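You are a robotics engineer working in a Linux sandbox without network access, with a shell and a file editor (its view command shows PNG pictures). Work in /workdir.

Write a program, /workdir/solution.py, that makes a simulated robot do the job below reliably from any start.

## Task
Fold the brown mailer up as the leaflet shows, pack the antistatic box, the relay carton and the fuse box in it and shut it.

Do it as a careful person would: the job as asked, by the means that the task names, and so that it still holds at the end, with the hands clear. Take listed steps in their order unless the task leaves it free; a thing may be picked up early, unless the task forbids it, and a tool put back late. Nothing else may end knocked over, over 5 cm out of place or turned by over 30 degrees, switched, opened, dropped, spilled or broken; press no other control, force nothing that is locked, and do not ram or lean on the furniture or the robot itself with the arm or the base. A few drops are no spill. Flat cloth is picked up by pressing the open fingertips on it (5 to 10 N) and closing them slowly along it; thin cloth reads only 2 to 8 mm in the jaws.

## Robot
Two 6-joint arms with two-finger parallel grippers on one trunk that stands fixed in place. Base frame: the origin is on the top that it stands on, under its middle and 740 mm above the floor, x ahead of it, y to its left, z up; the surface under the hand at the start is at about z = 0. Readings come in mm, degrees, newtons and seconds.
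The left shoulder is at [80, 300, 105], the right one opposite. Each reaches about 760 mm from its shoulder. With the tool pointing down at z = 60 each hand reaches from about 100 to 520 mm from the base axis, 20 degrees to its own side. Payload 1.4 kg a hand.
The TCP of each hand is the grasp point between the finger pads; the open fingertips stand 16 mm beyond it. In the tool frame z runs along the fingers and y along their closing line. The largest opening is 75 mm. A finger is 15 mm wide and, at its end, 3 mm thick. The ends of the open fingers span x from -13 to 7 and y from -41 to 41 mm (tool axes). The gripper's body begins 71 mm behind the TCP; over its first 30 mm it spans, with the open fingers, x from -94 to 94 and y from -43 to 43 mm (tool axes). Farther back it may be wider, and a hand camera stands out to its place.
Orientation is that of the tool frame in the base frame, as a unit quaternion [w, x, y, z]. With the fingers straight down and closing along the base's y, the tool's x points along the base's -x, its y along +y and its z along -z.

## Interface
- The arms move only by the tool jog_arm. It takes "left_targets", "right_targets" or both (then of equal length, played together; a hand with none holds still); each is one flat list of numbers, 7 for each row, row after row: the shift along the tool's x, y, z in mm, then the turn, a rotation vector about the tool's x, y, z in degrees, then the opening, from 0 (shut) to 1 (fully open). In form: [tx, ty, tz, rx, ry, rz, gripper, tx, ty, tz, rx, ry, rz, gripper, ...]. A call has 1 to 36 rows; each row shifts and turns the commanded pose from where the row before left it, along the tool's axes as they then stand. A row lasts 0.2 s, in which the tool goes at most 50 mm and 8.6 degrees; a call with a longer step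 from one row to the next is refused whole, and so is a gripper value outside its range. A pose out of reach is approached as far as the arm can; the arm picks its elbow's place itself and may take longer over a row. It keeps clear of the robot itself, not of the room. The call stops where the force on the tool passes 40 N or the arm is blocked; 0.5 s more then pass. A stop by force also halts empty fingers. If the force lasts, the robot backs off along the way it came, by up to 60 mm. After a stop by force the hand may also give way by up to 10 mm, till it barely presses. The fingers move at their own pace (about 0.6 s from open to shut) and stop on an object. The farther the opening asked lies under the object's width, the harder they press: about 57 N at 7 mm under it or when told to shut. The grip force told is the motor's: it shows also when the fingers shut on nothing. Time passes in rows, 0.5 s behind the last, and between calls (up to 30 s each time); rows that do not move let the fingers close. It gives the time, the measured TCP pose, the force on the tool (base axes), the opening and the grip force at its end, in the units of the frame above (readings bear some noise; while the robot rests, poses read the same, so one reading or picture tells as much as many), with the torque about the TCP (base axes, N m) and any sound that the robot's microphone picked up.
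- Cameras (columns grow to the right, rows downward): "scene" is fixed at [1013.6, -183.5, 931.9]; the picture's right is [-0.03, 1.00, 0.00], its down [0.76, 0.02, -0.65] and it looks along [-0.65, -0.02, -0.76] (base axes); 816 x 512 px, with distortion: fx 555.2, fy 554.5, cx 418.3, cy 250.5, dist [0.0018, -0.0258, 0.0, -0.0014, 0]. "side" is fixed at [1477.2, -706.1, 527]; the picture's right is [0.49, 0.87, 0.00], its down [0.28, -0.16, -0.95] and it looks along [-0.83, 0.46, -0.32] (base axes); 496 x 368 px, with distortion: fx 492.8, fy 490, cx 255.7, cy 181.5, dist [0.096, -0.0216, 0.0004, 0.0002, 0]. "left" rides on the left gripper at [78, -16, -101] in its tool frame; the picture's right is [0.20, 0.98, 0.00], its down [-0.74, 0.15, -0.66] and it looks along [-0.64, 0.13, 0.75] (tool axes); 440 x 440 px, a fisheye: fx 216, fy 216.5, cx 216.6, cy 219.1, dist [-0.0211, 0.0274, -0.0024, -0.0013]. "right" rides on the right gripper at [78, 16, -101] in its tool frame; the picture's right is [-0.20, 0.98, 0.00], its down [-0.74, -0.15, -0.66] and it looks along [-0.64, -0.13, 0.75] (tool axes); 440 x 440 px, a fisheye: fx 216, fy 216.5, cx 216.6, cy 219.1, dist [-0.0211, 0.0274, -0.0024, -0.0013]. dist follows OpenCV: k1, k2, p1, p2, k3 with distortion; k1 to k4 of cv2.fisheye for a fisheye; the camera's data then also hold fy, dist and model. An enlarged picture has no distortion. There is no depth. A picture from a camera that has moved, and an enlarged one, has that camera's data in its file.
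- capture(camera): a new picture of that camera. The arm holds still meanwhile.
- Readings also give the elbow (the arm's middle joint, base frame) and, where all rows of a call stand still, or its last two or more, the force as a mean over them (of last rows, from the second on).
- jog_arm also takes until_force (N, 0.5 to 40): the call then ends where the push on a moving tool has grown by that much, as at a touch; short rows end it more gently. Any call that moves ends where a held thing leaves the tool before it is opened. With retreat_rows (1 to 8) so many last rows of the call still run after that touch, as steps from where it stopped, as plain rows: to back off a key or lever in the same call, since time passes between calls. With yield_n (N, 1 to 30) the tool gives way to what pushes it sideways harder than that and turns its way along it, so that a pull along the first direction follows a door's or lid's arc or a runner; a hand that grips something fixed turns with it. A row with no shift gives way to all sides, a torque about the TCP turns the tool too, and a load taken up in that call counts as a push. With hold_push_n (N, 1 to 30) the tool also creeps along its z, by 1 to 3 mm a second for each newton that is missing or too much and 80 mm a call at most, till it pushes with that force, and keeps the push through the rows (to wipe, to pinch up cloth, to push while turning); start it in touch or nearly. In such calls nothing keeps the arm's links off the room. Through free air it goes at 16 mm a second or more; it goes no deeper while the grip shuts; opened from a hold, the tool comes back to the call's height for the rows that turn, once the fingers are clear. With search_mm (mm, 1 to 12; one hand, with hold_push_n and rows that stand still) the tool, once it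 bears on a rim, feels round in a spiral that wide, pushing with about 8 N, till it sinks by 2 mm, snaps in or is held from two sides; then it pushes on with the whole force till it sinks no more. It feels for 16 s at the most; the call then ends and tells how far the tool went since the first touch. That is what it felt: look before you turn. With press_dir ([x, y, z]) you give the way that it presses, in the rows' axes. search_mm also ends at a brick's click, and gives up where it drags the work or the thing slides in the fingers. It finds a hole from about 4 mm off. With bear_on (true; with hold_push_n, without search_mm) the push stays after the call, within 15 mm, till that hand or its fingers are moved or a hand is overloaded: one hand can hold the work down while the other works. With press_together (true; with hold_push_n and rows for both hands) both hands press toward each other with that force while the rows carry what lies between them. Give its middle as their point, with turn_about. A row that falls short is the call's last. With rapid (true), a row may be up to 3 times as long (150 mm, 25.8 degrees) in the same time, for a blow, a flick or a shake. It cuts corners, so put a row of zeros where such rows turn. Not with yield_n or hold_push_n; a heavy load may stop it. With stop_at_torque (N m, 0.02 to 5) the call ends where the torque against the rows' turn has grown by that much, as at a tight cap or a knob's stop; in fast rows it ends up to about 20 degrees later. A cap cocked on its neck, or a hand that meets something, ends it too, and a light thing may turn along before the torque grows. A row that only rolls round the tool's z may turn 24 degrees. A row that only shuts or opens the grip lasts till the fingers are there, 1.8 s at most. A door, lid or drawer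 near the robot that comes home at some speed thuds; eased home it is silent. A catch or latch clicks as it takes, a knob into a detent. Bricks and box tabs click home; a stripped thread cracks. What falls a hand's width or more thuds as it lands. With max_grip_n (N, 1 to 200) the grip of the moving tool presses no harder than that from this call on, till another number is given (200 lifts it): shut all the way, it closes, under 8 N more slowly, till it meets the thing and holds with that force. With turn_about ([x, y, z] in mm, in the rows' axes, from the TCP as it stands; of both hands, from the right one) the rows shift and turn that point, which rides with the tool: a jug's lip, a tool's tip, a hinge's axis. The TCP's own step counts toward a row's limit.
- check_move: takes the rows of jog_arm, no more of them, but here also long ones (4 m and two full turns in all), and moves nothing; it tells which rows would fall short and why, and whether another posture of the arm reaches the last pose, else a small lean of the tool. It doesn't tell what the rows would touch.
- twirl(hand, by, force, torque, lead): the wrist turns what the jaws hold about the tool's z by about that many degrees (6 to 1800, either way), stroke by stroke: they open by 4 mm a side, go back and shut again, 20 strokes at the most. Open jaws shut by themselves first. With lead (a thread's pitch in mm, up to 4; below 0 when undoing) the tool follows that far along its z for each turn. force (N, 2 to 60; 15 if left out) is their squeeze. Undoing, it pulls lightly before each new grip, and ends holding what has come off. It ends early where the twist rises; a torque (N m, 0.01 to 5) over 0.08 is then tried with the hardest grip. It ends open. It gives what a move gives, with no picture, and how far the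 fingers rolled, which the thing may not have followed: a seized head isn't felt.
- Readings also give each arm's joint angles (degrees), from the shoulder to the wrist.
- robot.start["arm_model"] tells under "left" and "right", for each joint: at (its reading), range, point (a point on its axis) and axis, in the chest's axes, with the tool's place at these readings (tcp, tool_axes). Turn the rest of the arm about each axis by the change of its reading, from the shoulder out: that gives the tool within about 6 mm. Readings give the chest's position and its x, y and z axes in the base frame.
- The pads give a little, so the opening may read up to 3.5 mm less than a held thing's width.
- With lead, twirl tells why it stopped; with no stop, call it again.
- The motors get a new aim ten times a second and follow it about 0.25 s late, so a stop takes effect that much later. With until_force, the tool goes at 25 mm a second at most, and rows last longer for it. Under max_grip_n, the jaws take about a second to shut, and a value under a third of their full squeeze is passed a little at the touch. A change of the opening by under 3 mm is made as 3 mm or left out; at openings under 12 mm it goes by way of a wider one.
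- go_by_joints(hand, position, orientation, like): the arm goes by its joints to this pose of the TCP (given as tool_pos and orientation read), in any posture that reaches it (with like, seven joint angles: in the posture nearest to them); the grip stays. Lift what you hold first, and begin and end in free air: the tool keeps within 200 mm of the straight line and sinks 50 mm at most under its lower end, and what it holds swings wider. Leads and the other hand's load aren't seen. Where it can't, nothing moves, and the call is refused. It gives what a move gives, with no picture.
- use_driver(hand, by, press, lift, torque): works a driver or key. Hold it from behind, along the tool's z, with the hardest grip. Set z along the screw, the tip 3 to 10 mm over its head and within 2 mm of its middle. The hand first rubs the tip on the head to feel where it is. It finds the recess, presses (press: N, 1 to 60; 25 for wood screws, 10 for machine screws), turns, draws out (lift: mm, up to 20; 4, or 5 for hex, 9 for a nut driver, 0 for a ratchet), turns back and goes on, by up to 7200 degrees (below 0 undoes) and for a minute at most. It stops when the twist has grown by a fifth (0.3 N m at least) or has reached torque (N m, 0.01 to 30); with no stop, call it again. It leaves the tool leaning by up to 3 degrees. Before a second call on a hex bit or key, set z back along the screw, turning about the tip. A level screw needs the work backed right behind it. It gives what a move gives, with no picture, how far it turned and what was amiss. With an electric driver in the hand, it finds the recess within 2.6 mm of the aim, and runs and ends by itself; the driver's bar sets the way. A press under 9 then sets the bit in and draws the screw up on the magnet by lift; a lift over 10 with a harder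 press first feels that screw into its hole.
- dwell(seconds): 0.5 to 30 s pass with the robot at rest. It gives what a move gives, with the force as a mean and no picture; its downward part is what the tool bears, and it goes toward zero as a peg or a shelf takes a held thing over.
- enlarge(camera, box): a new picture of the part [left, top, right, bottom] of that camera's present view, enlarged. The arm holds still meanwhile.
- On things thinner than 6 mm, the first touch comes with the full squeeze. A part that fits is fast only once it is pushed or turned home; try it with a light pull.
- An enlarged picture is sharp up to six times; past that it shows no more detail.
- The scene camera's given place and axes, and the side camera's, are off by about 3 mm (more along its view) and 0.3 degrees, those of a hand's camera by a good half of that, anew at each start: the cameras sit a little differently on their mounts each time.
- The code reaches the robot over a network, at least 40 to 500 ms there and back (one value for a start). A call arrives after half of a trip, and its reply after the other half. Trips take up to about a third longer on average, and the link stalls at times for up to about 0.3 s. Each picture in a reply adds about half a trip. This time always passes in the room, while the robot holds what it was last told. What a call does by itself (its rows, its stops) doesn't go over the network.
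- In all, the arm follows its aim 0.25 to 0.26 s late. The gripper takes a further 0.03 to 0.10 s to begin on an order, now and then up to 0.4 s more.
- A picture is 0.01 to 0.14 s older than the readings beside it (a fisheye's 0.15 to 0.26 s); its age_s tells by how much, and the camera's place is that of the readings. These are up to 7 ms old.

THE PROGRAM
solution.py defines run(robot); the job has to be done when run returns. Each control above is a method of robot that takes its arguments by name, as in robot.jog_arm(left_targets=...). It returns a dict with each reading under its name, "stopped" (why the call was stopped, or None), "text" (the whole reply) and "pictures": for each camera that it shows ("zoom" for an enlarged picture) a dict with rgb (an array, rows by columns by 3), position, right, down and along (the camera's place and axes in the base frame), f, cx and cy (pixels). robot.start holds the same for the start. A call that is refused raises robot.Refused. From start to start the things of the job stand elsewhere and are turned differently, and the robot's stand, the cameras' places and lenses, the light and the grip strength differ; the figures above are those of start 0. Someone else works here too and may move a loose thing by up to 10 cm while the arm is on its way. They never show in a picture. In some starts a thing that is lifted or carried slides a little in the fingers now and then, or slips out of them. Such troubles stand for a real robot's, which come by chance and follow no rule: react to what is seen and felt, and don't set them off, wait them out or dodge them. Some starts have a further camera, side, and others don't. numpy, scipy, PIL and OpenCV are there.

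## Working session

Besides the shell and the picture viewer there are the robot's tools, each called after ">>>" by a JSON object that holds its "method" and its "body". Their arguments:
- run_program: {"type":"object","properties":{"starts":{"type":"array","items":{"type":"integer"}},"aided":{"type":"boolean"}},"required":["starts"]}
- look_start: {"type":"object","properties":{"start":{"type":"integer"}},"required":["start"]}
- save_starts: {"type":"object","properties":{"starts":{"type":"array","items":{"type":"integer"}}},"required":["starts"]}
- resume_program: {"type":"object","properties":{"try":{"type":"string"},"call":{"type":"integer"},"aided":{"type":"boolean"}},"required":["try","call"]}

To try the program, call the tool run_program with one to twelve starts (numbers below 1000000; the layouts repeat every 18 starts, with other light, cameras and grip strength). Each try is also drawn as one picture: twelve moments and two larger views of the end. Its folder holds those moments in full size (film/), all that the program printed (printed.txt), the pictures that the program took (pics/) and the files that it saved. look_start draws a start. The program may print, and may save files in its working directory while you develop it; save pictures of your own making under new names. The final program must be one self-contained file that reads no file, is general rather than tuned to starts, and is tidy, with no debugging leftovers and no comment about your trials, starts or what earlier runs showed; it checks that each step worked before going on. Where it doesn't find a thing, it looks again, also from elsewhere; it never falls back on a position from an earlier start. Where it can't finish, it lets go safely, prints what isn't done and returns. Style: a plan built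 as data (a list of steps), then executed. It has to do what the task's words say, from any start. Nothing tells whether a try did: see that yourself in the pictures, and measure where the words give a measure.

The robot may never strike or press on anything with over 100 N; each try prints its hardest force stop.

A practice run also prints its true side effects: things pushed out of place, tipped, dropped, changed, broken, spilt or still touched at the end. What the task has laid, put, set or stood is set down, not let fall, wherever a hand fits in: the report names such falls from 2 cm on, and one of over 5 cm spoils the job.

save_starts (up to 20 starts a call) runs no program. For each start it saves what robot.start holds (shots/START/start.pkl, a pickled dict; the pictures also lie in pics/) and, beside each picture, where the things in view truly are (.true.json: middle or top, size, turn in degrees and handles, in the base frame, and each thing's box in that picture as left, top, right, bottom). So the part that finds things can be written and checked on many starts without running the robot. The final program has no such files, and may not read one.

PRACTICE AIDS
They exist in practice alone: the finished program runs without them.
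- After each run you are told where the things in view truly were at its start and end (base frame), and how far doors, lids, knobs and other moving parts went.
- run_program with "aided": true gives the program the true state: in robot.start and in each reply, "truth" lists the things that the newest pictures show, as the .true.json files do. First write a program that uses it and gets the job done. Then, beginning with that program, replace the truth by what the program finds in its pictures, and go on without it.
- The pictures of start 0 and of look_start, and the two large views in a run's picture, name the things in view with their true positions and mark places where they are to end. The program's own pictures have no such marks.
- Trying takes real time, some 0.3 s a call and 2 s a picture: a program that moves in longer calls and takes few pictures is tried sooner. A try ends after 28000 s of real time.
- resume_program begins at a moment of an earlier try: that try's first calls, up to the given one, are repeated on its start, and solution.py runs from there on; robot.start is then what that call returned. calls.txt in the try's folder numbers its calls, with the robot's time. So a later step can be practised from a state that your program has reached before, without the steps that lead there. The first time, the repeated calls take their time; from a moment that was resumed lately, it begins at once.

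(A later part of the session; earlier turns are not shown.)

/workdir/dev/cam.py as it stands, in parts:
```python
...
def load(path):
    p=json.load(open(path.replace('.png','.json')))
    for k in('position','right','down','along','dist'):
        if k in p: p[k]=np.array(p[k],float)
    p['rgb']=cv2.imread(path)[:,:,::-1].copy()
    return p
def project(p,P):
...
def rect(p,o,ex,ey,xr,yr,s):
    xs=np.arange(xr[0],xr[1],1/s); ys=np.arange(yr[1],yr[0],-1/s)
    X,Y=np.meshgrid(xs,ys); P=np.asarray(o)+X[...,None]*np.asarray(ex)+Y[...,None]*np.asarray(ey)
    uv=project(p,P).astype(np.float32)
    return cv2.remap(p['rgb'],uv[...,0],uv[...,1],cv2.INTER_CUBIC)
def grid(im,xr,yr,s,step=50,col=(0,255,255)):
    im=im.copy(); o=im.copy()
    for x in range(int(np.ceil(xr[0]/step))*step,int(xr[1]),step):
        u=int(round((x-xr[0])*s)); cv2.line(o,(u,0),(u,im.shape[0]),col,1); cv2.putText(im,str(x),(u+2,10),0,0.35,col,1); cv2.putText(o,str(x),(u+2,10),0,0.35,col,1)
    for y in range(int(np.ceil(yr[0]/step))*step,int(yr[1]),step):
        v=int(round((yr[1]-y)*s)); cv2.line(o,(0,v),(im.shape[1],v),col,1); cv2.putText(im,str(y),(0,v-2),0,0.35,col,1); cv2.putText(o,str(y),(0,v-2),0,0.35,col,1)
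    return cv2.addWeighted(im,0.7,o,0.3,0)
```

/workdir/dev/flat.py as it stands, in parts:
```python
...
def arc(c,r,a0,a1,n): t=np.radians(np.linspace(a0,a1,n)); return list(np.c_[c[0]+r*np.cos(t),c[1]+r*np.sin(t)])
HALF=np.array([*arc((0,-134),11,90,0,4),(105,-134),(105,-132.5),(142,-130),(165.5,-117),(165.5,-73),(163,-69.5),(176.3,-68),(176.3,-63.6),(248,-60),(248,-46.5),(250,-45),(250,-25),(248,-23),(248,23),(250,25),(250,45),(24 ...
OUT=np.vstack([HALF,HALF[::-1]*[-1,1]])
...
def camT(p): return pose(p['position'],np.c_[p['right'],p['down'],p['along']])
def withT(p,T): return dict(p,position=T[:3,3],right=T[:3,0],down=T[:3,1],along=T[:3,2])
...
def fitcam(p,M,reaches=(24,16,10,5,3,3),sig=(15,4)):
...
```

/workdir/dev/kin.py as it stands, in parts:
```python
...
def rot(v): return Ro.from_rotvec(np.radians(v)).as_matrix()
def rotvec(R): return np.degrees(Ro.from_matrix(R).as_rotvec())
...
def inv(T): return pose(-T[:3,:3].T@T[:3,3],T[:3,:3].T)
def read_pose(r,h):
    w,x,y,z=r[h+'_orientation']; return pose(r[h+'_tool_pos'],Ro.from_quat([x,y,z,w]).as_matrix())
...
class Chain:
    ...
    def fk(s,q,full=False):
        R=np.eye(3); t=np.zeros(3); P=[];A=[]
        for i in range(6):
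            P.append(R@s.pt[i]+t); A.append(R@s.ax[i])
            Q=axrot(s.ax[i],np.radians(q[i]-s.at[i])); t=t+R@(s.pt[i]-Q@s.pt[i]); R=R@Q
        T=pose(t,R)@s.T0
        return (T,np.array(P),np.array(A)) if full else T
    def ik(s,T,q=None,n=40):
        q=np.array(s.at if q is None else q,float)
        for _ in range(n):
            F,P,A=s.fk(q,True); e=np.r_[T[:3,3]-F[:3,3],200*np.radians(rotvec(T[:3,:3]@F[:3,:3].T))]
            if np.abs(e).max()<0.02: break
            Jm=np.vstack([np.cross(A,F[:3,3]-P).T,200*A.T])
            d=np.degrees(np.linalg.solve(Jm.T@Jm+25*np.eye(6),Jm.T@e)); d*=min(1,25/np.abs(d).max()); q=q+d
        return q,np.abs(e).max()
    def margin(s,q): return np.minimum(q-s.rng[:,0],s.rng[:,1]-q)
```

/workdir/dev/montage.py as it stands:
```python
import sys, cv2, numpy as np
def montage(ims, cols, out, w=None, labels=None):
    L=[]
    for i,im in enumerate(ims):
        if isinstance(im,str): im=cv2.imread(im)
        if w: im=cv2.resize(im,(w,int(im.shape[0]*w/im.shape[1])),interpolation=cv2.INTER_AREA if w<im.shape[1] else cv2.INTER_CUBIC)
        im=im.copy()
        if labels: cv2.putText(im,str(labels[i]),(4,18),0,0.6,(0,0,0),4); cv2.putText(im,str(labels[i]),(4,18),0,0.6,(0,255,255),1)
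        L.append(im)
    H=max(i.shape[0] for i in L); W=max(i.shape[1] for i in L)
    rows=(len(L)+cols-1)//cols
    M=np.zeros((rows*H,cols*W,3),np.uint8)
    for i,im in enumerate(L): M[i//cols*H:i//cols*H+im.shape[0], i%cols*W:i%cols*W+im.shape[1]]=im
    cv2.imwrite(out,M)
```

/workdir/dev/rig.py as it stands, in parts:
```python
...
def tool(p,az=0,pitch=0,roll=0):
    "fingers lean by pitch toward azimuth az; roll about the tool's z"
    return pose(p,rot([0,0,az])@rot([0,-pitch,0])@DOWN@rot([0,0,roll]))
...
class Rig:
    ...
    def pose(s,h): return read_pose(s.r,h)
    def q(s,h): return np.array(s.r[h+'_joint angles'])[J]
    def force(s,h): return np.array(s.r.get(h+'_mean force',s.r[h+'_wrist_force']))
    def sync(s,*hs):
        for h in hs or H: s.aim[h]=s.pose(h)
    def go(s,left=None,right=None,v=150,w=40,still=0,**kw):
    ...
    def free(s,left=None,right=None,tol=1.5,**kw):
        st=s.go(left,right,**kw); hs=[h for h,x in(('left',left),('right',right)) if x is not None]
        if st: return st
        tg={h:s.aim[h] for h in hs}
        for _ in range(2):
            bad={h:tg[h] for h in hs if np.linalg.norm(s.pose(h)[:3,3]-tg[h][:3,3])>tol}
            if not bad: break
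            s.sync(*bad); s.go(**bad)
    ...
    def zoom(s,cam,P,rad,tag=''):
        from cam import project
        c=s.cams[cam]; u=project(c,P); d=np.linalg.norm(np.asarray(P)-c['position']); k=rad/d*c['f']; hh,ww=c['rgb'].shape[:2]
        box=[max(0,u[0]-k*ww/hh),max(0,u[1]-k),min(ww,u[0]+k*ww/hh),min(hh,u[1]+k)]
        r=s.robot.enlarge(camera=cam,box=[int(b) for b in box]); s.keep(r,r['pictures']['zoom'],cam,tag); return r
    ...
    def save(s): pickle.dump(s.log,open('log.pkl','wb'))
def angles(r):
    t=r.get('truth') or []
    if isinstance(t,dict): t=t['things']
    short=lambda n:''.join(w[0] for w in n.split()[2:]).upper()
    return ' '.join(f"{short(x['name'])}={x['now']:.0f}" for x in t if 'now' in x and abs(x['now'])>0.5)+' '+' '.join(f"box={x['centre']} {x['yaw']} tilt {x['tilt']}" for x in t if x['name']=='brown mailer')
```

View /workdir/out/m1.png

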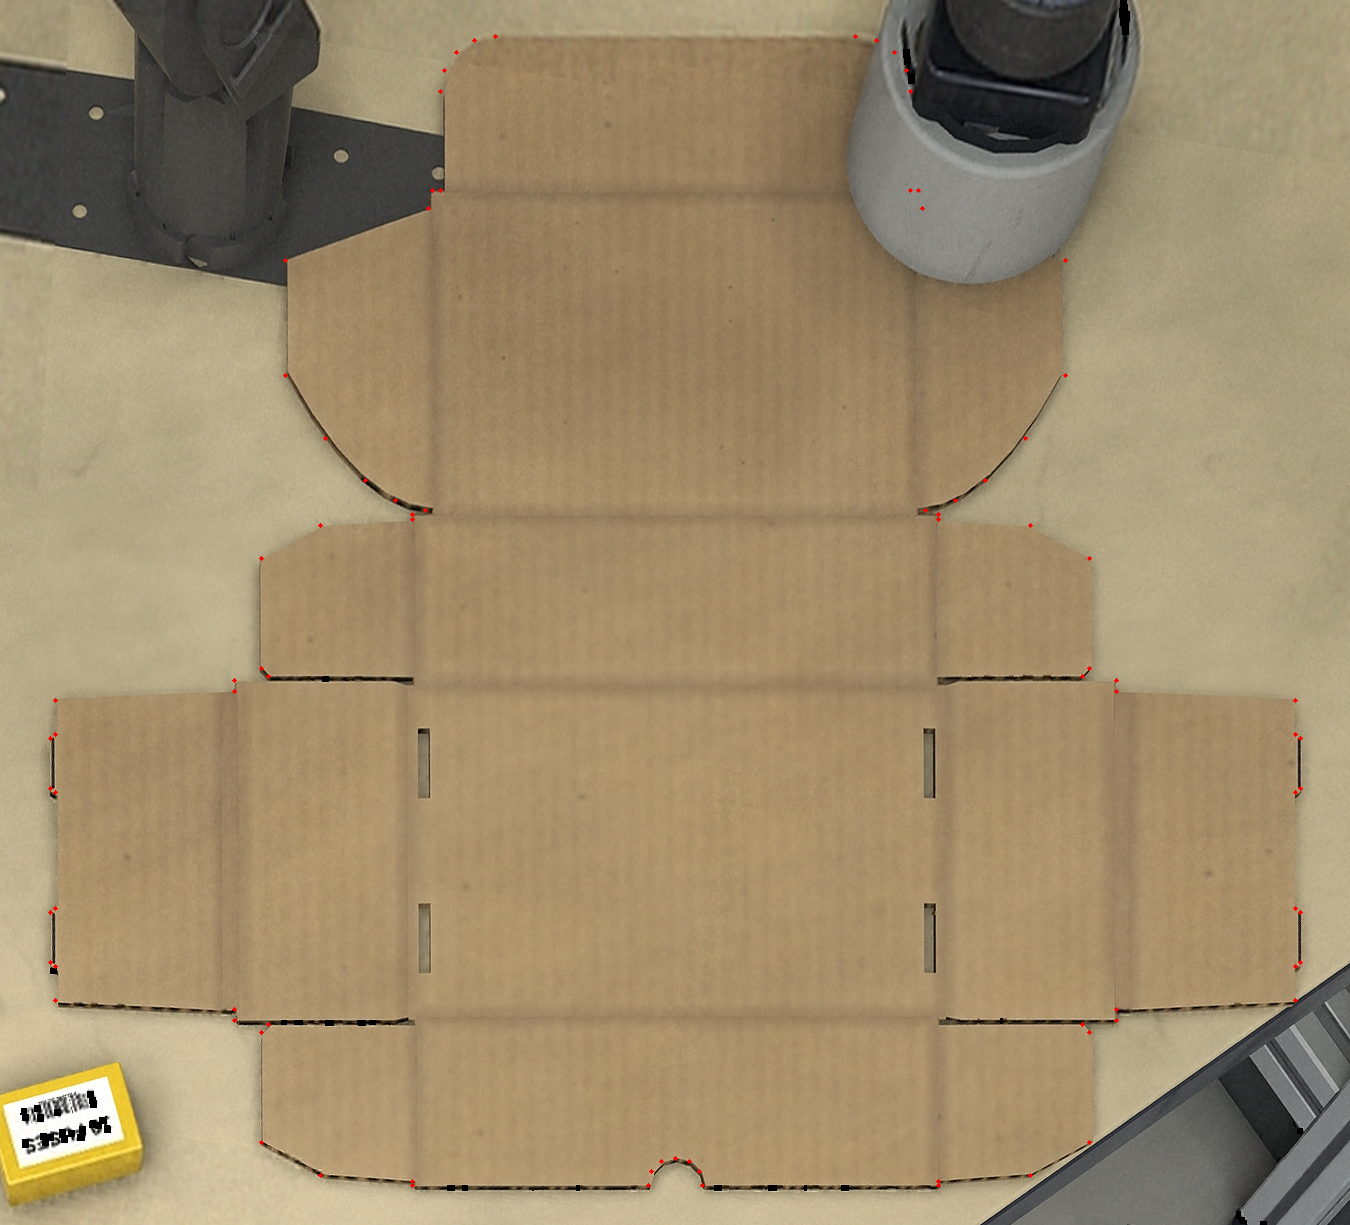

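```bash
cd /workdir; sed -i 's/(156,190),(156,236),(99,257),(97,263.8),(94,263.8),\*arc((72,303.5)/(155.4,190),(155.4,236),(97,257),(97,263.3),(92.8,263.3),*arc((70.8,303.5)/; s/165\.5/166/g' dev/flat.py; cat > dev/cal1.py <<'E'
import sys,pickle; sys.path.insert(0,'dev')
from flat import *; from cam import *; from montage import *
from rig import *
np.set_printoptions(suppress=True,precision=1,linewidth=160)
L=pickle.load(open('runs/004_start0/log.pkl','rb'))
M=pose([293.7,-70.2,0],rot([0,0,99.9])); ims=[]; D=[]
for l in L:
    if l['tag']!='cal': continue
    p=l['pic']; h=l['cam']; q,res,(X,U,n)=fitcam(p,M)
    T=read_pose(l['read'],h); K=inv(T)@camT(p); Tt=camT(q)@inv(K)
    print(h,T[:3,3],'dp',Tt[:3,3]-T[:3,3],'drot',rotvec(Tt[:3,:3]@T[:3,:3].T),'tool',rotvec(T[:3,:3].T@Tt[:3,:3]),len(res),round(np.median(abs(res)),2),(abs(res)<1).sum())
    im=p['rgb'][:,:,::-1].copy()
    for u,r in zip(U,res): cv2.circle(im,tuple(int(round(x)) for x in u),1,(0,0,255) if abs(r)>1 else (255,0,0),-1)
    ims.append(im); k=abs(res)<1.5; D.append(dict(h=h,p=p,q=np.array(l['read'][h+'_joint angles'])[J],T=T,K=K,X=X[k],U=U[k],n=n[k],F=l['read'][h+'_wrist_force']))
pickle.dump(D,open('out/cal.pkl','wb'))
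montage(ims[::2][:10],5,'out/m1.png',w=360)
E
python3 dev/cal1.py
```

```text
left [296.1 -68.9 170.2] dp [-0.7 -1.1 -3.5] drot [ 0.7 -0.7 -3.3] tool [0.2 0.2 3.4] 117 0.11 116
left [247.9   0.1  87.7] dp [ 1.1 -4.3 -6.3] drot [-0.7  1.6 -3.3] tool [ 0.8 -1.5  3.3] 149 0.21 140
left [249.3  -1.1  90.2] dp [-2.7  1.1 -3.8] drot [-0.5  0.7 -3.9] tool [0.4 0.8 3.9] 109 0.22 104
left [330.6 -29.2  99.3] dp [-1.7 -5.7 -3.8] drot [ 0.5 -0.1 -4.2] tool [ 0.3 -1.4  3.9] 148 0.19 137
left [331.  -29.   98.6] dp [-7.2  5.1 -4.8] drot [ 0.1 -1.3 -4.5] tool [0.7 1.  4.6] 100 0.16 98
left [220.9 -41.8  63.6] dp [ 3.5 -2.6 -7.5] drot [-1.3  1.7 -2.8] tool [ 1.2 -1.2  3.2] 124 0.11 121
left [379.1  -0.4  57.9] dp [-2.1  0.4 -3.5] drot [ 0.4 -0.1 -4.4] tool [0.9 0.8 4.3] 81 0.19 80
left [302.1  61.  110.5] dp [-0.6 -4.2 -0.7] drot [ 1.4 -1.4 -3.6] tool [ 0.2 -1.1  4. ] 183 0.18 168
left [ 298.6 -119.4  113.8] dp [-2.   4.5 -8. ] drot [ 1.5 -2.3 -3.6] tool [-0.1  0.6  4.4] 93 0.18 91
left [298.5  -3.1  29.2] dp [ 1.3  0.3 -3.1] drot [-0.3  0.3 -3.1] tool [ 1. -0.  3.] 90 0.16 88
right [293.3 -70.4 110. ] dp [ 1.9  3.7 -3. ] drot [-0.7 -3.8 -2.4] tool [ 3.2 -2.3  2.3] 124 0.22 118
right [294.4 -69.  168.8] dp [-1.3  7.8 -0.5] drot [-0.8 -2.6 -3.2] tool [ 3.3 -1.2  2.2] 127 0.17 119
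right [251.9  -0.5  92.1] dp [ 2.7  1.8 -4.8] drot [-0.8 -3.3 -2. ] tool [ 0.1 -3.4  2. ] 139 0.23 124
right [249.9  -0.8  86.7] dp [-2.6  3.8 -1.5] drot [-0.2 -3.5 -2.3] tool [2.6 2.2 2.3] 78 0.11 76
right [328.3 -28.  100.5] dp [-0.7  1.2 -0.1] drot [-0.1 -2.3 -2. ] tool [-1.5 -2.4  1.1] 96 0.19 95
right [330.8 -30.8 101.8] dp [-6.7  7.9 11.5] drot [-3.2 -1.6 -4.6] tool [-1.1  5.1  2.7] 94 0.34 79
right [220.  -39.5  60.8] dp [ 2.2  4.5 -5.7] drot [-0.4 -3.9 -1.3] tool [ 2.  -3.1  1.9] 143 0.18 131
right [379.4  -1.2  62.2] dp [-4.7  3.8  0.5] drot [-0.9 -2.5 -2.9] tool [3.4 0.5 1.9] 76 0.11 75
right [301.1  59.8 105. ] dp [ 1.3  2.3 -1.8] drot [ 0.  -1.2 -2.8] tool [-0.3 -2.8  1.3] 91 0.23 80
right [ 298.9 -119.4  111.3] dp [-15.5   0.1  15.7] drot [-0.9 -0.9 -4.7] tool [0.9 4.1 2.4] 99 0.2 84
right [300.   -1.5  29.7] dp [ 2.3  4.5 -2.6] drot [-0.2 -2.7 -1.5] tool [ 2.5 -1.5  1.1] 74 0.13 68
```

```bash
cd /workdir; cat > dev/cal2.py <<'E'
import sys,pickle; sys.path.insert(0,'dev')
from flat import *; from cam import *; from rig import *
from scipy.optimize import least_squares
np.set_printoptions(suppress=True,precision=2,linewidth=160)
D=pickle.load(open('out/cal.pkl','rb')); m=pickle.load(open('shots/0/start.pkl','rb'))['arm_model']
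M=pose([293.7,-70.2,0],rot([0,0,99.9]))
def grav(c,q):
    F,P,A=c.fk(q,True); com=[(P[1]+P[2])/2,(P[2]+P[3])/2,P[3],(F@[-44,0,-110,1])[:3]]; mass=[1.4,1.0,0.6,0.9]; first=[1,2,3,5]
    return np.array([sum(np.cross(p-P[j],[0,0,-9.81e-3*w])@A[j] for p,w,f in zip(com,mass,first) if f>=j) for j in range(6)])
for h in H:
  c=Chain(m[h]); d=[x for x in D if x['h']==h]
  for x in d: x['g']=grav(c,x['q'])
  for name,use in(('offsets',[1,0,0,0]),('+mount',[1,1,0,0]),('+grav',[1,1,1,0]),('+lash',[1,1,1,1])):
    def true(x,v):
        dq=v[:6]+use[2]*v[12:18]*x['g']+use[3]*v[18:24]*np.tanh(x['g']/0.05)
        return c.fk(x['q']+dq)@inv(c.fk(x['q']))@x['T']
    def f(v):
        r=[]
        for x in d:
            C=true(x,v)@x['K']@pose(use[1]*v[6:9],rot(use[1]*v[9:12]))
            r.append(((project(withT(x['p'],C),x['X']@M[:3,:3].T+M[:3,3])-x['U'])*x['n']).sum(1))
        return np.concatenate(r+[v[:6]/3,v[6:9]/1.5,v[9:12]/0.3,v[12:18]/1,v[18:24]/.5])
    o=least_squares(f,np.zeros(24),loss='soft_l1'); r=o.fun[:-24]
    print(h,name,'rms',np.sqrt(np.mean(r**2)).round(2),'med',np.median(abs(r)).round(2),o.x[:6],o.x[6:12],o.x[12:18],o.x[18:])
    i=0; s=[]
    for x in d: s.append(np.sqrt(np.mean(r[i:i+len(x['U'])]**2))); i+=len(x['U'])
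    print('    ',np.array(s))
  print([x['g'] for x in d[:3]])
E
python3 dev/cal2.py
```

```text
left offsets rms 1.52 med 0.94 [-0.09  0.47  0.25 -0.51 -1.14 -3.9 ] [0. 0. 0. 0. 0. 0.] [0. 0. 0. 0. 0. 0.] [0. 0. 0. 0. 0. 0.]
     [0.99 1.21 0.49 1.62 1.3  2.38 1.1  0.83 2.57 1.8 ]
left +mount rms 0.98 med 0.67 [-0.24  0.73  0.54 -0.96 -1.43 -4.07] [ 0.54  1.2  -1.08 -0.38  0.23  0.07] [0. 0. 0. 0. 0. 0.] [0. 0. 0. 0. 0. 0.]
     [0.71 0.79 0.76 0.99 0.81 1.06 1.4  0.7  1.27 1.37]
left +grav rms 0.92 med 0.49 [-0.25 -0.98  0.03 -0.64 -1.41 -4.05] [ 0.54 -1.3   3.45 -0.24  0.2   0.07] [-0.    0.09  0.13  0.84  0.53  0.02] [0. 0. 0. 0. 0. 0.]
     [0.42 1.06 0.94 0.72 0.84 0.96 1.41 0.53 1.12 1.18]
left +lash rms 0.9 med 0.47 [-0.29 -0.84 -0.43 -0.65 -1.46 -4.08] [ 0.54 -0.96  3.18 -0.2   0.19  0.07] [ 0.    0.08  0.23  0.33 -1.51  0.02] [ 0.   -0.02 -0.01  0.2   0.18  0.09]
     [0.44 1.06 0.94 0.62 0.87 0.78 1.38 0.55 1.04 1.33]
[array([ 0.  ,  9.4 ,  5.09,  0.4 , -0.  , -0.  ]), array([ 0.  ,  8.12,  4.92, -0.01,  0.  , -0.  ]), array([ 0.  ,  8.14,  4.94,  0.  , -0.  , -0.  ])]
right offsets rms 2.04 med 0.93 [ 1.12 -0.18  0.73 -1.59  2.7   2.93] [0. 0. 0. 0. 0. 0.] [0. 0. 0. 0. 0. 0.] [0. 0. 0. 0. 0. 0.]
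     [2.1  0.61 1.24 1.03 1.22 3.34 1.29 1.92 2.34 4.14 1.2 ]
right +mount rms 1.66 med 0.73 [ 0.87  0.51  0.55 -1.75  2.33  2.65] [-0.07 -0.27 -2.28 -0.79 -0.05  0.  ] [0. 0. 0. 0. 0. 0.] [0. 0. 0. 0. 0. 0.]
     [1.4  0.8  1.05 0.99 1.22 2.77 0.92 1.48 1.07 3.58 1.44]
right +grav rms 1.44 med 0.53 [ 1.18 -1.43 -0.14 -0.89  2.68  2.83] [-0.58 -3.04  3.66 -0.47  0.02  0.17] [-0.    0.14  0.06  1.29  6.5   0.01] [0. 0. 0. 0. 0. 0.]
     [1.44 0.5  0.86 0.68 1.4  2.52 0.73 0.88 0.95 2.97 1.39]
right +lash rms 1.42 med 0.53 [ 1.23 -1.56 -0.69 -0.67  2.72  2.85] [-0.75 -3.63  4.53 -0.45  0.02  0.2 ] [0.   0.16 0.13 1.57 0.22 0.01] [ 0.   -0.04 -0.02 -0.09  0.48  0.06]
     [1.44 0.51 0.87 0.68 1.43 2.45 0.71 0.87 0.97 2.89 1.36]
[array([ 0.  ,  8.04,  4.95,  0.  ,  0.  , -0.  ]), array([ 0.  ,  5.97,  5.26,  0.38,  0.  , -0.  ]), array([ 0.  ,  8.05,  4.95,  0.01, -0.  , -0.  ])]
```

```bash
cd /workdir; cat > solution.py <<'E'
import sys; sys.path.insert(0,'/workdir/dev')
from rig import *
def run(robot):
    g=Rig(robot); g.cams=robot.start['pictures']
    g.free(left=tool([250,420,150],30,15))
    h='right'; P=np.array([400,-150,130.])
    for cam in ('scene',):
        d=P-g.cams[cam]['position']; d/=np.linalg.norm(d)
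        up=np.array([0,0,1.]); s=np.cross(d,up); s/=np.linalg.norm(s); u=np.cross(s,d)
        for name,R,op in[('y',np.c_[np.cross(d,-u),d,-u],1),('y2',np.c_[np.cross(-d,-u),-d,-u],0),('x',np.c_[d,np.cross(-u,d),-u],1),('x0',np.c_[d,np.cross(-u,d),-u],0)]:
            T=pose(P,R); q,e=g.chain[h].ik(T,g.q(h))
            if e>1 or g.chain[h].margin(q).min()<1: print('skip',name,q); continue
            g.free(right=(T,op),still=3); g.zoom(cam,P-50*R[:,2],110,name)
    g.save()
E
```

```text
(no output)
```

>>> {"method": "run_program", "body": {"starts": [0]}}

```text
start 0: the program ran to its end; ended at 19 s after 11 calls; force stops 0; side effects: none; picture: runs/005_start0/film.png
truly, at the start (base frame, mm): brown mailer middle [294.0, -70.0, 2.0], turned 100.0 degrees; antistatic box middle [561.0, -452.0, 9.0], turned -44.0 degrees; brown mailer inside top [290.0, -71.0, 3.0], turned 100.0 degrees; relay carton middle [516.0, -112.0, 9.0], turned 39.0 degrees; fuse box middle [452.0, -293.0, 9.0], turned -65.0 degrees; brown mailer left inner wall middle [331.0, -283.0, 2.0], turned to 0.0 degrees (shut 90.0, open 0.0); brown mailer left wall top middle [325.0, -247.0, 2.0], turned to 0.0 degrees (shut 90.0, open 0.0); brown mailer left front ear middle [415.0, -186.0, 2.0], turned to -0.0 degrees (shut 90.0, open 0.0); brown mailer left outer wall middle [318.0, -210.0, 2.0], turned to 0.0 degrees (shut 90.0, open 0.0); brown mailer left back ear middle [219.0, -220.0, 2.0], turned to 0.0 degrees (shut 90.0, open 0.0); brown mailer right inner wall middle [257.0, 144.0, 2.0], turned to 0.0 degrees (shut 90.0, open 0.0); brown mailer right front ear middle [368.0, 80.0, 2.0], turned to -0.0 degrees (shut 90.0, open 0.0); brown mailer right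 wall top middle [263.0, 107.0, 2.0], turned to 0.0 degrees (shut 90.0, open 0.0); brown mailer front wall middle [393.0, -53.0, 2.0], turned to 0.0 degrees (shut 90.0, open 0.0); brown mailer right outer wall middle [269.0, 71.0, 2.0], turned to 0.0 degrees (shut 90.0, open 0.0); brown mailer left lid wing middle [117.0, -225.0, 2.0], turned to 0.0 degrees (shut 90.0, open 0.0)
truly, at the end (base frame, mm): brown mailer middle [294.0, -70.0, 2.0], turned 100.0 degrees; antistatic box middle [561.0, -452.0, 9.0], turned -44.0 degrees; brown mailer inside top [290.0, -71.0, 3.0], turned 100.0 degrees; relay carton middle [516.0, -112.0, 9.0], turned 39.0 degrees; fuse box middle [452.0, -293.0, 9.0], turned -65.0 degrees; brown mailer left front ear middle [415.0, -186.0, 2.0], turned to -0.0 degrees (shut 90.0, open 0.0); brown mailer front wall middle [393.0, -53.0, 2.0], turned to 0.0 degrees (shut 90.0, open 0.0); brown mailer left outer wall middle [318.0, -210.0, 2.0], turned to 0.0 degrees (shut 90.0, open 0.0); brown mailer left wall top middle [325.0, -247.0, 2.0], turned to 0.0 degrees (shut 90.0, open 0.0); brown mailer left inner wall middle [331.0, -283.0, 2.0], turned to 0.0 degrees (shut 90.0, open 0.0); brown mailer left back ear middle [219.0, -220.0, 2.0], turned to 0.0 degrees (shut 90.0, open 0.0); brown mailer back wall middle [195.0, -87.0, 2.0], turned to -0.0 degrees (shut 90.0, open 0.0); brown mailer right front ear middle [368.0, 80.0, 2.0], turned to -0.0 degrees (shut 90.0, open 0.0); brown mailer right outer wall middle [269.0, 71.0, 2.0], turned to 0.0 degrees (shut 90.0, open 0.0); brown mailer right inner wall middle [257.0, 144.0, 2.0], turned to 0.0 degrees (shut 90.0, open 0.0); brown mailer right wall top middle [263.0, 107.0, 2.0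], turned to 0.0 degrees (shut 90.0, open 0.0)
truly, parts that move: brown mailer left inner wall turns from 90 (shut) to 0 (open) degrees: 0 at the start, 0 to 0 on the way, 0 at the end; brown mailer left wall top turns from 90 (shut) to 0 (open) degrees: 0 at the start, 0 to 0 on the way, 0 at the end; brown mailer left front ear turns from 90 (shut) to 0 (open) degrees: -0 at the start, -0 to -0 on the way, -0 at the end; brown mailer left outer wall turns from 90 (shut) to 0 (open) degrees: 0 at the start, 0 to 0 on the way, 0 at the end; brown mailer left back ear turns from 90 (shut) to 0 (open) degrees: 0 at the start, 0 to 0 on the way, 0 at the end; brown mailer right inner wall turns from 90 (shut) to 0 (open) degrees: 0 at the start, 0 to 0 on the way, 0 at the end; brown mailer right front ear turns from 90 (shut) to 0 (open) degrees: -0 at the start, -0 to -0 on the way, -0 at the end; brown mailer right wall top turns from 90 (shut) to 0 (open) degrees: 0 at the start, 0 to 0 on the way, 0 at the end
```

```bash
cd /workdir; python3 - <<'E'
import sys,pickle; sys.path.insert(0,'dev')
from flat import *; from cam import *; from rig import *; from montage import *
L=pickle.load(open('runs/005_start0/log.pkl','rb')); m=pickle.load(open('shots/0/start.pkl','rb'))['arm_model']; c=Chain(m['right'])
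ims=[]
for l in L:
    p=dict(l['pic']); p['position']=p['position']+[0.7,10.1,-1.4]
    q=np.array(l['read']['right_joint angles'])[J]
    T=c.fk(q+[0.87,0.51,0.55,-1.75,2.33,2.65])
    p['rgb']=np.uint8(255*(p['rgb']/255.)**0.6)
    if l['tag'][0]=='y': im=rect(p,T[:3,3],T[:3,0],-T[:3,2],(-110,110),(-30,200),2.2); xr=(-110,110)
    else: im=rect(p,T[:3,3]-25*T[:3,0],T[:3,1],-T[:3,2],(-110,110),(-30,200),2.2)
    ims.append(grid(im,(-110,110),(-30,200),2.2,20,(255,0,0))[:,:,::-1])
montage(ims,4,'out/m1.png',labels=[l['tag'] for l in L])
E
```

```text
(no output)
```

View /workdir/out/m1.png

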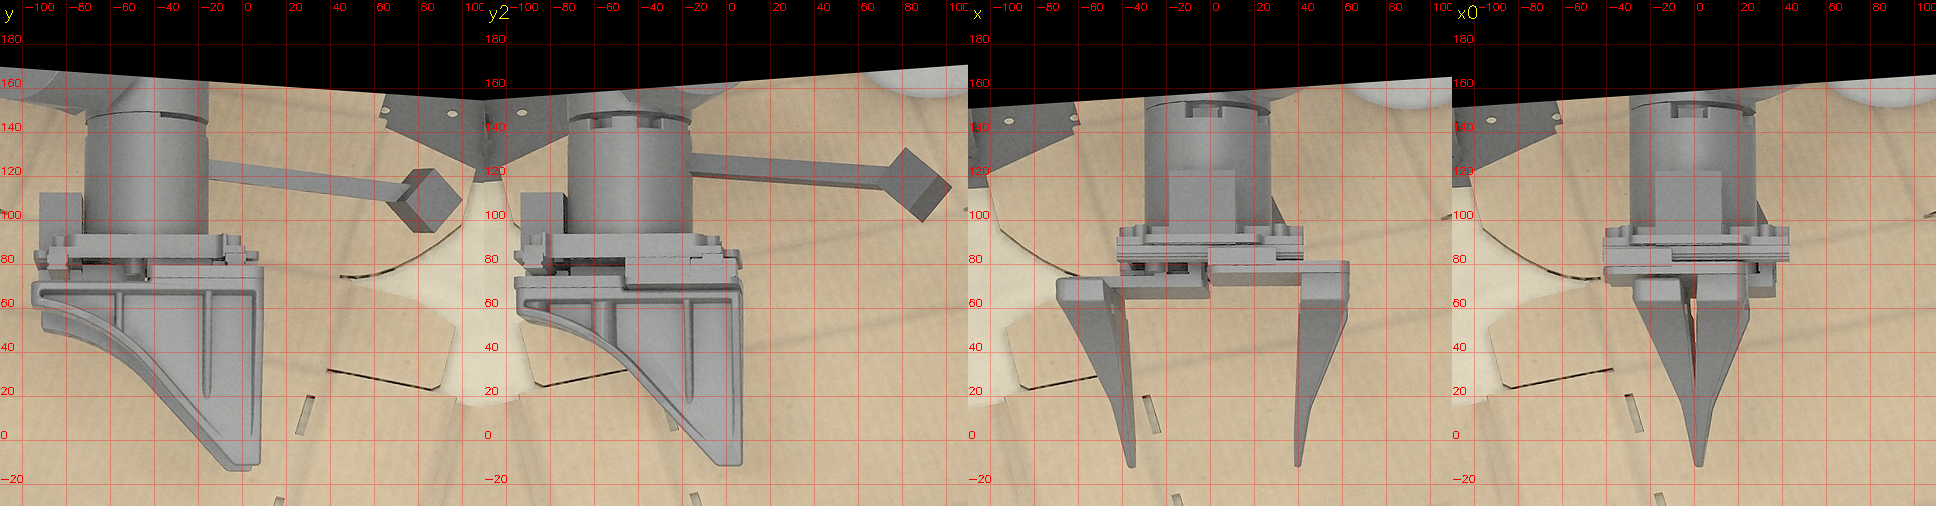

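```bash
cd /workdir; cat >> dev/rig.py <<'E'
np.set_printoptions(suppress=True,precision=1,linewidth=200)
TIP=np.array([1.5,0,16.])
class True_(Rig):
    "works in the true frame, given joint offsets"
    def __init__(s,robot,off):
        s.off={h:np.array(off[h]) for h in H}; super().__init__(robot); s.cams=pickle.load(open('/workdir/shots/%d/start.pkl'%off['start'],'rb'))['pictures']
    def toread(s,h,T):
        q,e=s.chain[h].ik(T,s.q(h)+s.off[h]); m=s.chain[h].margin(q-s.off[h])
        if e>1 or m.min()<0: print('  !!unreachable',h,T[:3,3],round(e,1),q)
        return s.chain[h].fk(q-s.off[h])
    def true(s,h): q=s.q(h); return s.chain[h].fk(q+s.off[h])@inv(s.chain[h].fk(q))@s.pose(h)
    def conv(s,h,x):
        if x is None: return None
        return [((None if e[0] is None else s.toread(h,e[0])),e[1]) if isinstance(e,tuple) else s.toread(h,e) for e in (x if isinstance(x,list) else [x])]
    def tgo(s,left=None,right=None,**kw): return s.go(s.conv('left',left),s.conv('right',right),**kw)
    def tfree(s,left=None,right=None,**kw): return s.free(s.conv('left',left),s.conv('right',right),**kw)
    def at(s,p,R,tip=TIP):
        "tool pose with the tip at p, axes R, both in the mailer's frame"
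        return s.M@pose(np.asarray(p,float)-R@tip,R)
    def tell(s,tag,*hs,look=False,rad=200):
        o=f"{tag} t={s.r['t']}"
        for h in hs:
            T=inv(s.M)@s.true(h); o+=f" | {h[0]} tip={T[:3,3]+T[:3,:3]@TIP} lag={s.M[:3,:3].T@(s.aim[h][:3,3]-s.pose(h)[:3,3])} F={s.M[:3,:3].T@s.force(h)} o={s.r[h+'_opening']}"
        if look: r=s.zoom('scene' if look is True else look,s.M[:3,3]+[0,0,40],rad,tag); o+=' | '+angles(r)
        else: o+=' | '+angles(s.r)
        for k in s.r:
            if 'sound' in k or 'hear' in k: o+=f' {k}:{s.r[k]}'
        print(o)
    def fromtruth(s,r):
        t=r['truth']; t=t['things'] if isinstance(t,dict) else t
        for x in t:
            if x['name']=='brown mailer': s.M=pose([*x['centre'][:2],0],rot([0,0,x['yaw']]))
def axes(z,x):
    z=np.array(z,float); z/=np.linalg.norm(z); x=np.array(x,float); x=x-(x@z)*z; x/=np.linalg.norm(x); return np.c_[x,np.cross(z,x),z]
OFF0={'start':0,'left':[-0.09,0.47,0.25,-0.51,-1.14,-3.9],'right':[1.12,-0.18,0.73,-1.59,2.7,2.93]}
E
cat > solution.py <<'E'
import sys; sys.path.insert(0,'/workdir/dev')
from rig import *
def run(robot):
    g=True_(robot,OFF0); g.M=pose([293.7,-70.2,0],rot([0,0,99.9]))
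    RL=axes([-0.35,-0.2,-1],[1,0.7,0]); RR=axes([0,0,-1],[0,1,0])
    g.tfree(left=[(g.at([70,20,90],RL),0),g.at([70,20,20],RL)],right=[(g.at([-60,-150,90],RR),0),g.at([-60,-150,20],RR)])
    g.tell('above','left','right')
    g.go(left=g.aim['left'],still=8,hold_push_n=12,bear_on=True); print(g.r['text']); g.tell('held','left')
    for z in(10,6,4,2,0,-2,-4):
        g.tgo(right=g.at([-60,-150,z],RR),still=2); g.tell(f'z{z}','right')
    g.tgo(right=g.at([-60,-150,0],RR),still=2)
    for y in(-144,-141,-138,-135,-132,-129):
        g.tgo(right=g.at([-60,y,0],RR),still=2); g.tell(f'y{y}','right')
    g.tell('pushed','left','right',look='side')
    for z in(4,8,12,16):
        g.tgo(right=g.at([-60,-129,z],RR),still=2); g.tell(f'z{z}','right',look='side')
    for y in(-120,-100,-85):
        g.tgo(right=g.at([-60,y,16],RR),still=2,v=50); g.tell(f'y{y}','right',look='side')
    g.save()
E
```

```text
(no output)
```

>>> {"method": "run_program", "body": {"starts": [0], "aided": true}}

```text
start 0: the program ran to its end; ended at 34 s after 33 calls; force stops 0; side effects: spares mailer is still touched; picture: runs/006_start0/film.png
truly, at the start (base frame, mm): brown mailer middle [294.0, -70.0, 2.0], turned 100.0 degrees; antistatic box middle [561.0, -452.0, 9.0], turned -44.0 degrees; brown mailer inside top [290.0, -71.0, 3.0], turned 100.0 degrees; relay carton middle [516.0, -112.0, 9.0], turned 39.0 degrees; fuse box middle [452.0, -293.0, 9.0], turned -65.0 degrees; brown mailer left inner wall middle [331.0, -283.0, 2.0], turned to 0.0 degrees (shut 90.0, open 0.0); brown mailer left wall top middle [325.0, -247.0, 2.0], turned to 0.0 degrees (shut 90.0, open 0.0); brown mailer left front ear middle [415.0, -186.0, 2.0], turned to -0.0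 degrees (shut 90.0, open 0.0); brown mailer left outer wall middle [318.0, -210.0, 2.0], turned to 0.0 degrees (shut 90.0, open 0.0); brown mailer left back ear middle [219.0, -220.0, 2.0], turned to 0.0 degrees (shut 90.0, open 0.0); brown mailer right inner wall middle [257.0, 144.0, 2.0], turned to 0.0 degrees (shut 90.0, open 0.0); brown mailer right front ear middle [368.0, 80.0, 2.0], turned to -0.0 degrees (shut 90.0, open 0.0); brown mailer right wall top middle [263.0, 107.0, 2.0], turned to 0.0 degrees (shut 90.0, open 0.0); brown mailer front wall middle [393.0, -53.0, 2.0], turned to 0.0 degrees (shut 90.0, open 0.0); brown mailer right outer wall middle [269.0, 71.0, 2.0], turned to 0.0 degrees (shut 90.0, open 0.0); brown mailer left lid wing middle [117.0, -225.0, 2.0], turned to 0.0 degrees (shut 90.0, open 0.0)
truly, at the end (base frame, mm): brown mailer middle [296.0, -74.0, 2.0], turned 100.0 degrees; antistatic box middle [561.0, -452.0, 9.0], turned -44.0 degrees; brown mailer inside top [292.0, -75.0, 3.0], turned 100.0 degrees; relay carton middle [516.0, -112.0, 9.0], turned 39.0 degrees; fuse box middle [452.0, -293.0, 9.0], turned -65.0 degrees; brown mailer front wall middle [395.0, -57.0, 2.0], turned to 0.8 degrees (shut 90.0, open 0.0); brown mailer right outer wall middle [272.0, 67.0, 2.0], turned to 0.0 degrees (shut 90.0, open 0.0); brown mailer left front ear middle [417.0, -190.0, 2.0], turned to -0.0 degrees (shut 90.0, open 0.0); brown mailer right back ear middle [176.0, 43.0, 2.0], turned to 0.0 degrees (shut 90.0, open 0.0); brown mailer back wall middle [197.0, -91.0, 2.0], turned to 0.0 degrees (shut 90.0, open 0.0); brown mailer right wall top middle [266.0, 103.0, 2.0], turned to -0.0 degrees (shut 90.0, open 0.0); brown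 mailer left outer wall middle [320.0, -214.0, 2.0], turned to -0.0 degrees (shut 90.0, open 0.0); brown mailer right front ear middle [371.0, 76.0, 2.0], turned to 0.0 degrees (shut 90.0, open 0.0); brown mailer right inner wall middle [260.0, 140.0, 2.0], turned to -0.0 degrees (shut 90.0, open 0.0); brown mailer left wall top middle [326.0, -251.0, 2.0], turned to 0.0 degrees (shut 90.0, open 0.0); brown mailer left inner wall middle [333.0, -287.0, 2.0], turned to 0.0 degrees (shut 90.0, open 0.0)
truly, parts that move: brown mailer left inner wall turns from 90 (shut) to 0 (open) degrees: 0 at the start, 0 to 0 on the way, 0 at the end; brown mailer left wall top turns from 90 (shut) to 0 (open) degrees: 0 at the start, 0 to 0 on the way, 0 at the end; brown mailer left front ear turns from 90 (shut) to 0 (open) degrees: -0 at the start, -0 to -0 on the way, -0 at the end; brown mailer left outer wall turns from 90 (shut) to 0 (open) degrees: 0 at the start, 0 to 0 on the way, -0 at the end; brown mailer left back ear turns from 90 (shut) to 0 (open) degrees: 0 at the start, 0 to 0 on the way, 0 at the end; brown mailer right inner wall turns from 90 (shut) to 0 (open) degrees: 0 at the start, 0 to 0 on the way, -0 at the end; brown mailer right front ear turns from 90 (shut) to 0 (open) degrees: -0 at the start, -0 to -0 on the way, 0 at the end; brown mailer right wall top turns from 90 (shut) to 0 (open) degrees: 0 at the start, 0 to 0 on the way, -0 at the end
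   3.8] lag=[-1.7  1.9  0.2] F=[ 0.3 -0.8  0.5] o=0.0 |  box=[296.0, -73.0, 2.0] 100.0 tilt 0
z2 t=11.9 | r tip=[ -58.5 -152.2    2.5] lag=[-1.4  2.1 -0.5] F=[ 0.5 -1.9  1.1] o=0.0 |  box=[296.0, -73.0, 2.0] 100.0 tilt 0
z0 t=13.1 | r tip=[ -58.3 -152.3    0.8] lag=[-1.5  2.2 -0.8] F=[ 0.3 -2.4  0.8] o=0.0 |  box=[296.0, -73.0, 2.0] 100.0 tilt 0
z-2 t=14.3 | r tip=[ -57.9 -153.1   -0.4] lag=[-2.   3.  -1.6] F=[-0.3  0.4  0.6] o=0.0 |  box=[296.0, -73.0, 2.0] 100.0 tilt 0
z-4 t=15.5 | r tip=[ -58.2 -152.6   -2. ] lag=[-1.7  2.5 -2. ] F=[-0.5  0.4  2.7] o=0.0 |  box=[296.0, -73.0, 2.0] 100.0 tilt 0
y-144 t=18.0 | r tip=[ -58.  -150.5   -1.7] lag=[-1.7  6.3  1.7] F=[ 0.6 -5.5  1.2] o=0.0 |  box=[296.0, -73.0, 2.0] 100.0 tilt 0
y-141 t=19.2 | r tip=[ -58.1 -149.2   -1.2] lag=[-1.6  7.8  1.3] F=[ 0.7 -6.1  1.2] o=0.0 |  box=[296.0, -73.0, 2.0] 100.0 tilt 0
y-138 t=20.4 | r tip=[ -58.  -146.8   -1.9] lag=[-1.7  8.3  1.9] F=[ 0.6 -3.6  0.8] o=0.0 |  box=[296.0, -73.0, 2.0] 100.0 tilt 0
y-135 t=21.6 | r tip=[ -58.1 -144.    -1.8] lag=[-1.6  8.6  2. ] F=[ 0.8 -5.2  1.5] o=0.0 |  box=[296.0, -73.0, 2.0] 100.0 tilt 0
y-132 t=22.8 | r tip=[ -58.  -142.5   -1.7] lag=[-1.6  9.9  1.9] F=[ 0.4 -5.   0.9] o=0.0 |  box=[296.0, -74.0, 2.0] 100.0 tilt 0
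y-129 t=24.0 | r tip=[ -58.  -142.1   -1.7] lag=[-1.5 12.4  1.9] F=[-0.2 -5.8  1.5] o=0.0 |  box=[296.0, -74.0, 2.0] 100.0 tilt 0
pushed t=24.0 | l tip=[59.  15.   2.6] lag=[11.1  5.  17.4] F=[ 5.5  2.7 13.4] o=0.0 | r tip=[ -58.  -142.1   -1.7] lag=[-1.5 12.4  1.9] F=[-0.2 -5.8  1.5] o=0.0 |  box=[296.0, -74.0, 2.0] 100.0 tilt 0
z4 t=25.4 | r tip=[ -58.2 -142.1   -1. ] lag=[-1.3 12.4  5.2] F=[-0.5 -1.  -1. ] o=0.0 |  box=[296.0, -74.0, 2.0] 100.0 tilt 0
z8 t=26.9 | r tip=[ -58.2 -142.1    1.6] lag=[-1.4 12.4  6.6] F=[-0.6 -1.5 -2.4] o=0.0 | FW=3 box=[296.0, -74.0, 2.0] 100.0 tilt 0
z12 t=28.2 | r tip=[ -60.2 -134.7    6.2] lag=[0.4 5.6 5.9] F=[-0.6  0.  -1.1] o=0.0 | FW=1 box=[296.0, -74.0, 2.0] 100.0 tilt 0
z16 t=29.5 | r tip=[ -61.2 -131.6    9.3] lag=[1.2 2.7 6.8] F=[-0.6 -0.  -0.8] o=0.0 | FW=1 box=[296.0, -74.0, 2.0] 100.0 tilt 0
y-120 t=30.9 | r tip=[ -59.5 -121.2   10.6] lag=[-0.6  1.3  5.4] F=[ 0.9 -3.2  0. ] o=0.0 | FW=1 box=[296.0, -74.0, 2.0] 100.0 tilt 0
y-100 t=32.4 | r tip=[ -59.9 -101.9   11.3] lag=[-0.1  2.   4.7] F=[ 0.8 -3.9  0.1] o=0.0 | FW=1 box=[296.0, -74.0, 2.0] 100.0 tilt 0
y-85 t=33.9 | r tip=[-59.3 -86.7  11.8] lag=[-0.7  1.8  4.2] F=[ 0.7 -3.   0.1] o=0.0 | FW=1 box=[296.0, -74.0, 2.0] 100.0 tilt 0
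```

```bash
cd /workdir; head -32 runs/006_start0/printed.txt | cut -c1-260 | grep -v "joint\|elbow\|chest\|orient\|torque"; python3 -c "
import sys,glob; sys.path.insert(0,'dev')
from montage import *
f=sorted(glob.glob('runs/006_start0/pics/*zoom*.png'))
montage([cv2.imread(x)[120:340,100:400] for x in f[:4]],4,'out/m1.png',w=480)
"
```

```text
  !!unreachable right [ 453.3 -103.3  106. ] 5.3 [ 25.1  64.5   9.4 106.   90.   15.2]
above t=4.7 | l tip=[69.1 20.1 20.5] lag=[ 0.9 -0.2 -0.5] F=[ 0.2 -0.5  0.5] o=0.0 | r tip=[ -59.6 -152.2   18.9] lag=[-0.3  2.2  1.1] F=[ 1.3 -8.8  1.4] o=0.0 |  box=[294.0, -70.0, 2.0] 100.0 tilt 0
t: 7.1
left_tool_pos: [264.2, -9.9, 22.2]
left_wrist_force: [-2.5, 3.8, 7.9]
left_mean force: [-2.04, 2.79, 6.0]
left_still pressing with: 12
left_opening: 0.0
left_finger_force: 43.5
right_tool_pos: [451.7, -106.4, 36.7]
right_wrist_force: [1.1, 0.1, 0.6]
right_mean force: [0.81, 0.07, 0.1]
right_opening: 0.0
right_finger_force: 43.4
held t=7.1 | l tip=[61.1 16.6  3.1] lag=[ 9.   3.4 16.9] F=[3.1 1.5 6. ] o=0.0 |  box=[295.0, -71.0, 2.0] 100.0 tilt 0
z10 t=8.3 | r tip=[ -58.5 -151.2    8.4] lag=[-1.4  1.1  1.6] F=[-0.6  1.3 -0.2] o=0.0 |  box=[295.0, -72.0, 2.0] 100.0 tilt 0
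z6 t=9.5 | r tip=[ -58.3 -151.4    5. ] lag=[-1.6  1.4  1. ] F=[ 0.2 -0.9  0.6] o=0.0 |  box=[296.0, -73.0, 1.0] 100.0 tilt 0
z4 t=10.7 | r tip=[ -58.2 -151.9    3.8] lag=[-1.7  1.9  0.2] F=[ 0.3 -0.8  0.5] o=0.0 |  box=[296.0, -73.0, 2.0] 100.0 tilt 0
z2 t=11.9 | r tip=[ -58.5 -152.2    2.5] lag=[-1.4  2.1 -0.5] F=[ 0.5 -1.9  1.1] o=0.0 |  box=[296.0, -73.0, 2.0] 100.0 tilt 0
z0 t=13.1 | r tip=[ -58.3 -152.3    0.8] lag=[-1.5  2.2 -0.8] F=[ 0.3 -2.4  0.8] o=0.0 |  box=[296.0, -73.0, 2.0] 100.0 tilt 0
z-2 t=14.3 | r tip=[ -57.9 -153.1   -0.4] lag=[-2.   3.  -1.6] F=[-0.3  0.4  0.6] o=0.0 |  box=[296.0, -73.0, 2.0] 100.0 tilt 0
```

View /workdir/out/m1.png

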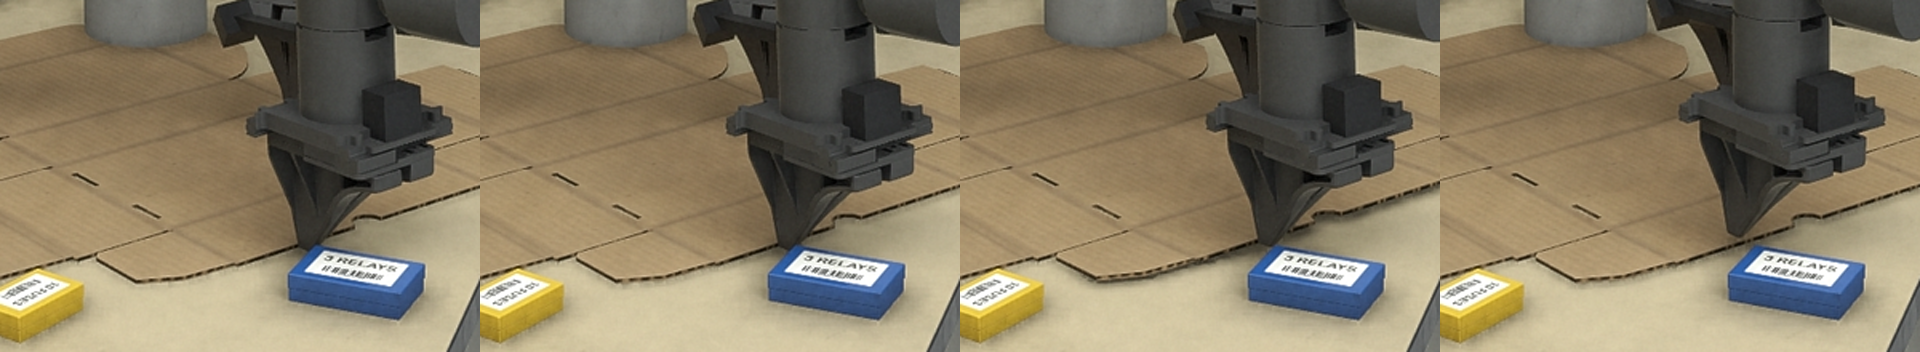

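```bash
cd /workdir; cat > solution.py <<'E'
import sys; sys.path.insert(0,'/workdir/dev')
from rig import *
import builtins
def run(robot):
    out=open('out.txt','w'); sys.stdout=out
    g=True_(robot,OFF0); g.M=pose([293.7,-70.2,0],rot([0,0,99.9]))
    RL=axes([0,0,-1],[1,0.7,0])
    g.tfree(left=[(g.at([60,20,90],RL),0),g.at([60,20,12],RL)],right=g.at([-200,-60,90],axes([0,0,-1],[0,1,0])))
    g.go(left=g.aim['left'],still=12,hold_push_n=20,bear_on=True); g.tell('held','left',look=True,rad=300)
    def trial(name,e,n,R,tip,op,push):
        print('==',name); g.fromtruth(g.r); e=np.array([*e,0.]); n=np.array([*n,0.]); Z=np.array([0,0,1.])
        A=lambda d,z:g.at(e+n*d+Z*z,R,np.array(tip))
        def tell(tag):
            T=inv(g.M)@g.true('right'); p=T[:3,3]+T[:3,:3]@np.array(tip)-e; F=g.M[:3,:3].T@g.force('right')
            print(f"  {tag}: d={p@n:.1f} z={p[2]:.1f} Fn={F@n:.1f} Fz={F[2]:.1f} {angles(g.r)}")
        g.sync('right'); g.tfree(right=[(A(12,50),op),A(12,12)])
        g.tgo(right=A(12,-7),still=2,v=40); tell('down')
        g.tgo(right=A(-push,-5),still=2,v=40); tell('in')
        for z in(2,7,12,17,22,28):
            g.tgo(right=A(-push,z),still=1,v=40); tell(f'z{z}')
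        g.tgo(right=A(15,28),v=60); g.tgo(right=A(15,50),still=3); tell('off')
    s=np.sin; c=np.cos; r=np.radians
    trial('front straight edge, 22',(-60,-134),(0,-1),axes([0,0,-1],[0,1,0]),(7,0,16),0,24)
    for lean in(10,35,55):
        z=np.array([s(r(lean)),0,-c(r(lean))]); R=axes(z,[0,1,0]); sg=-np.sign(R[2,1])
        trial(f'inner wall spatula {lean}',(-248,0),(-1,0),R,(1.5,sg*37.5,16),1,16)
    for lean in(0,30):
        z=np.array([s(r(lean)),0,-c(r(lean))]); R=axes(z,[0,1,0])
        trial(f'ear shut side {lean}',(-166,-95),(-1,0),R,(1.5,0,16),0,14)
    g.save(); out.close()
E
```

```text
(no output)
```

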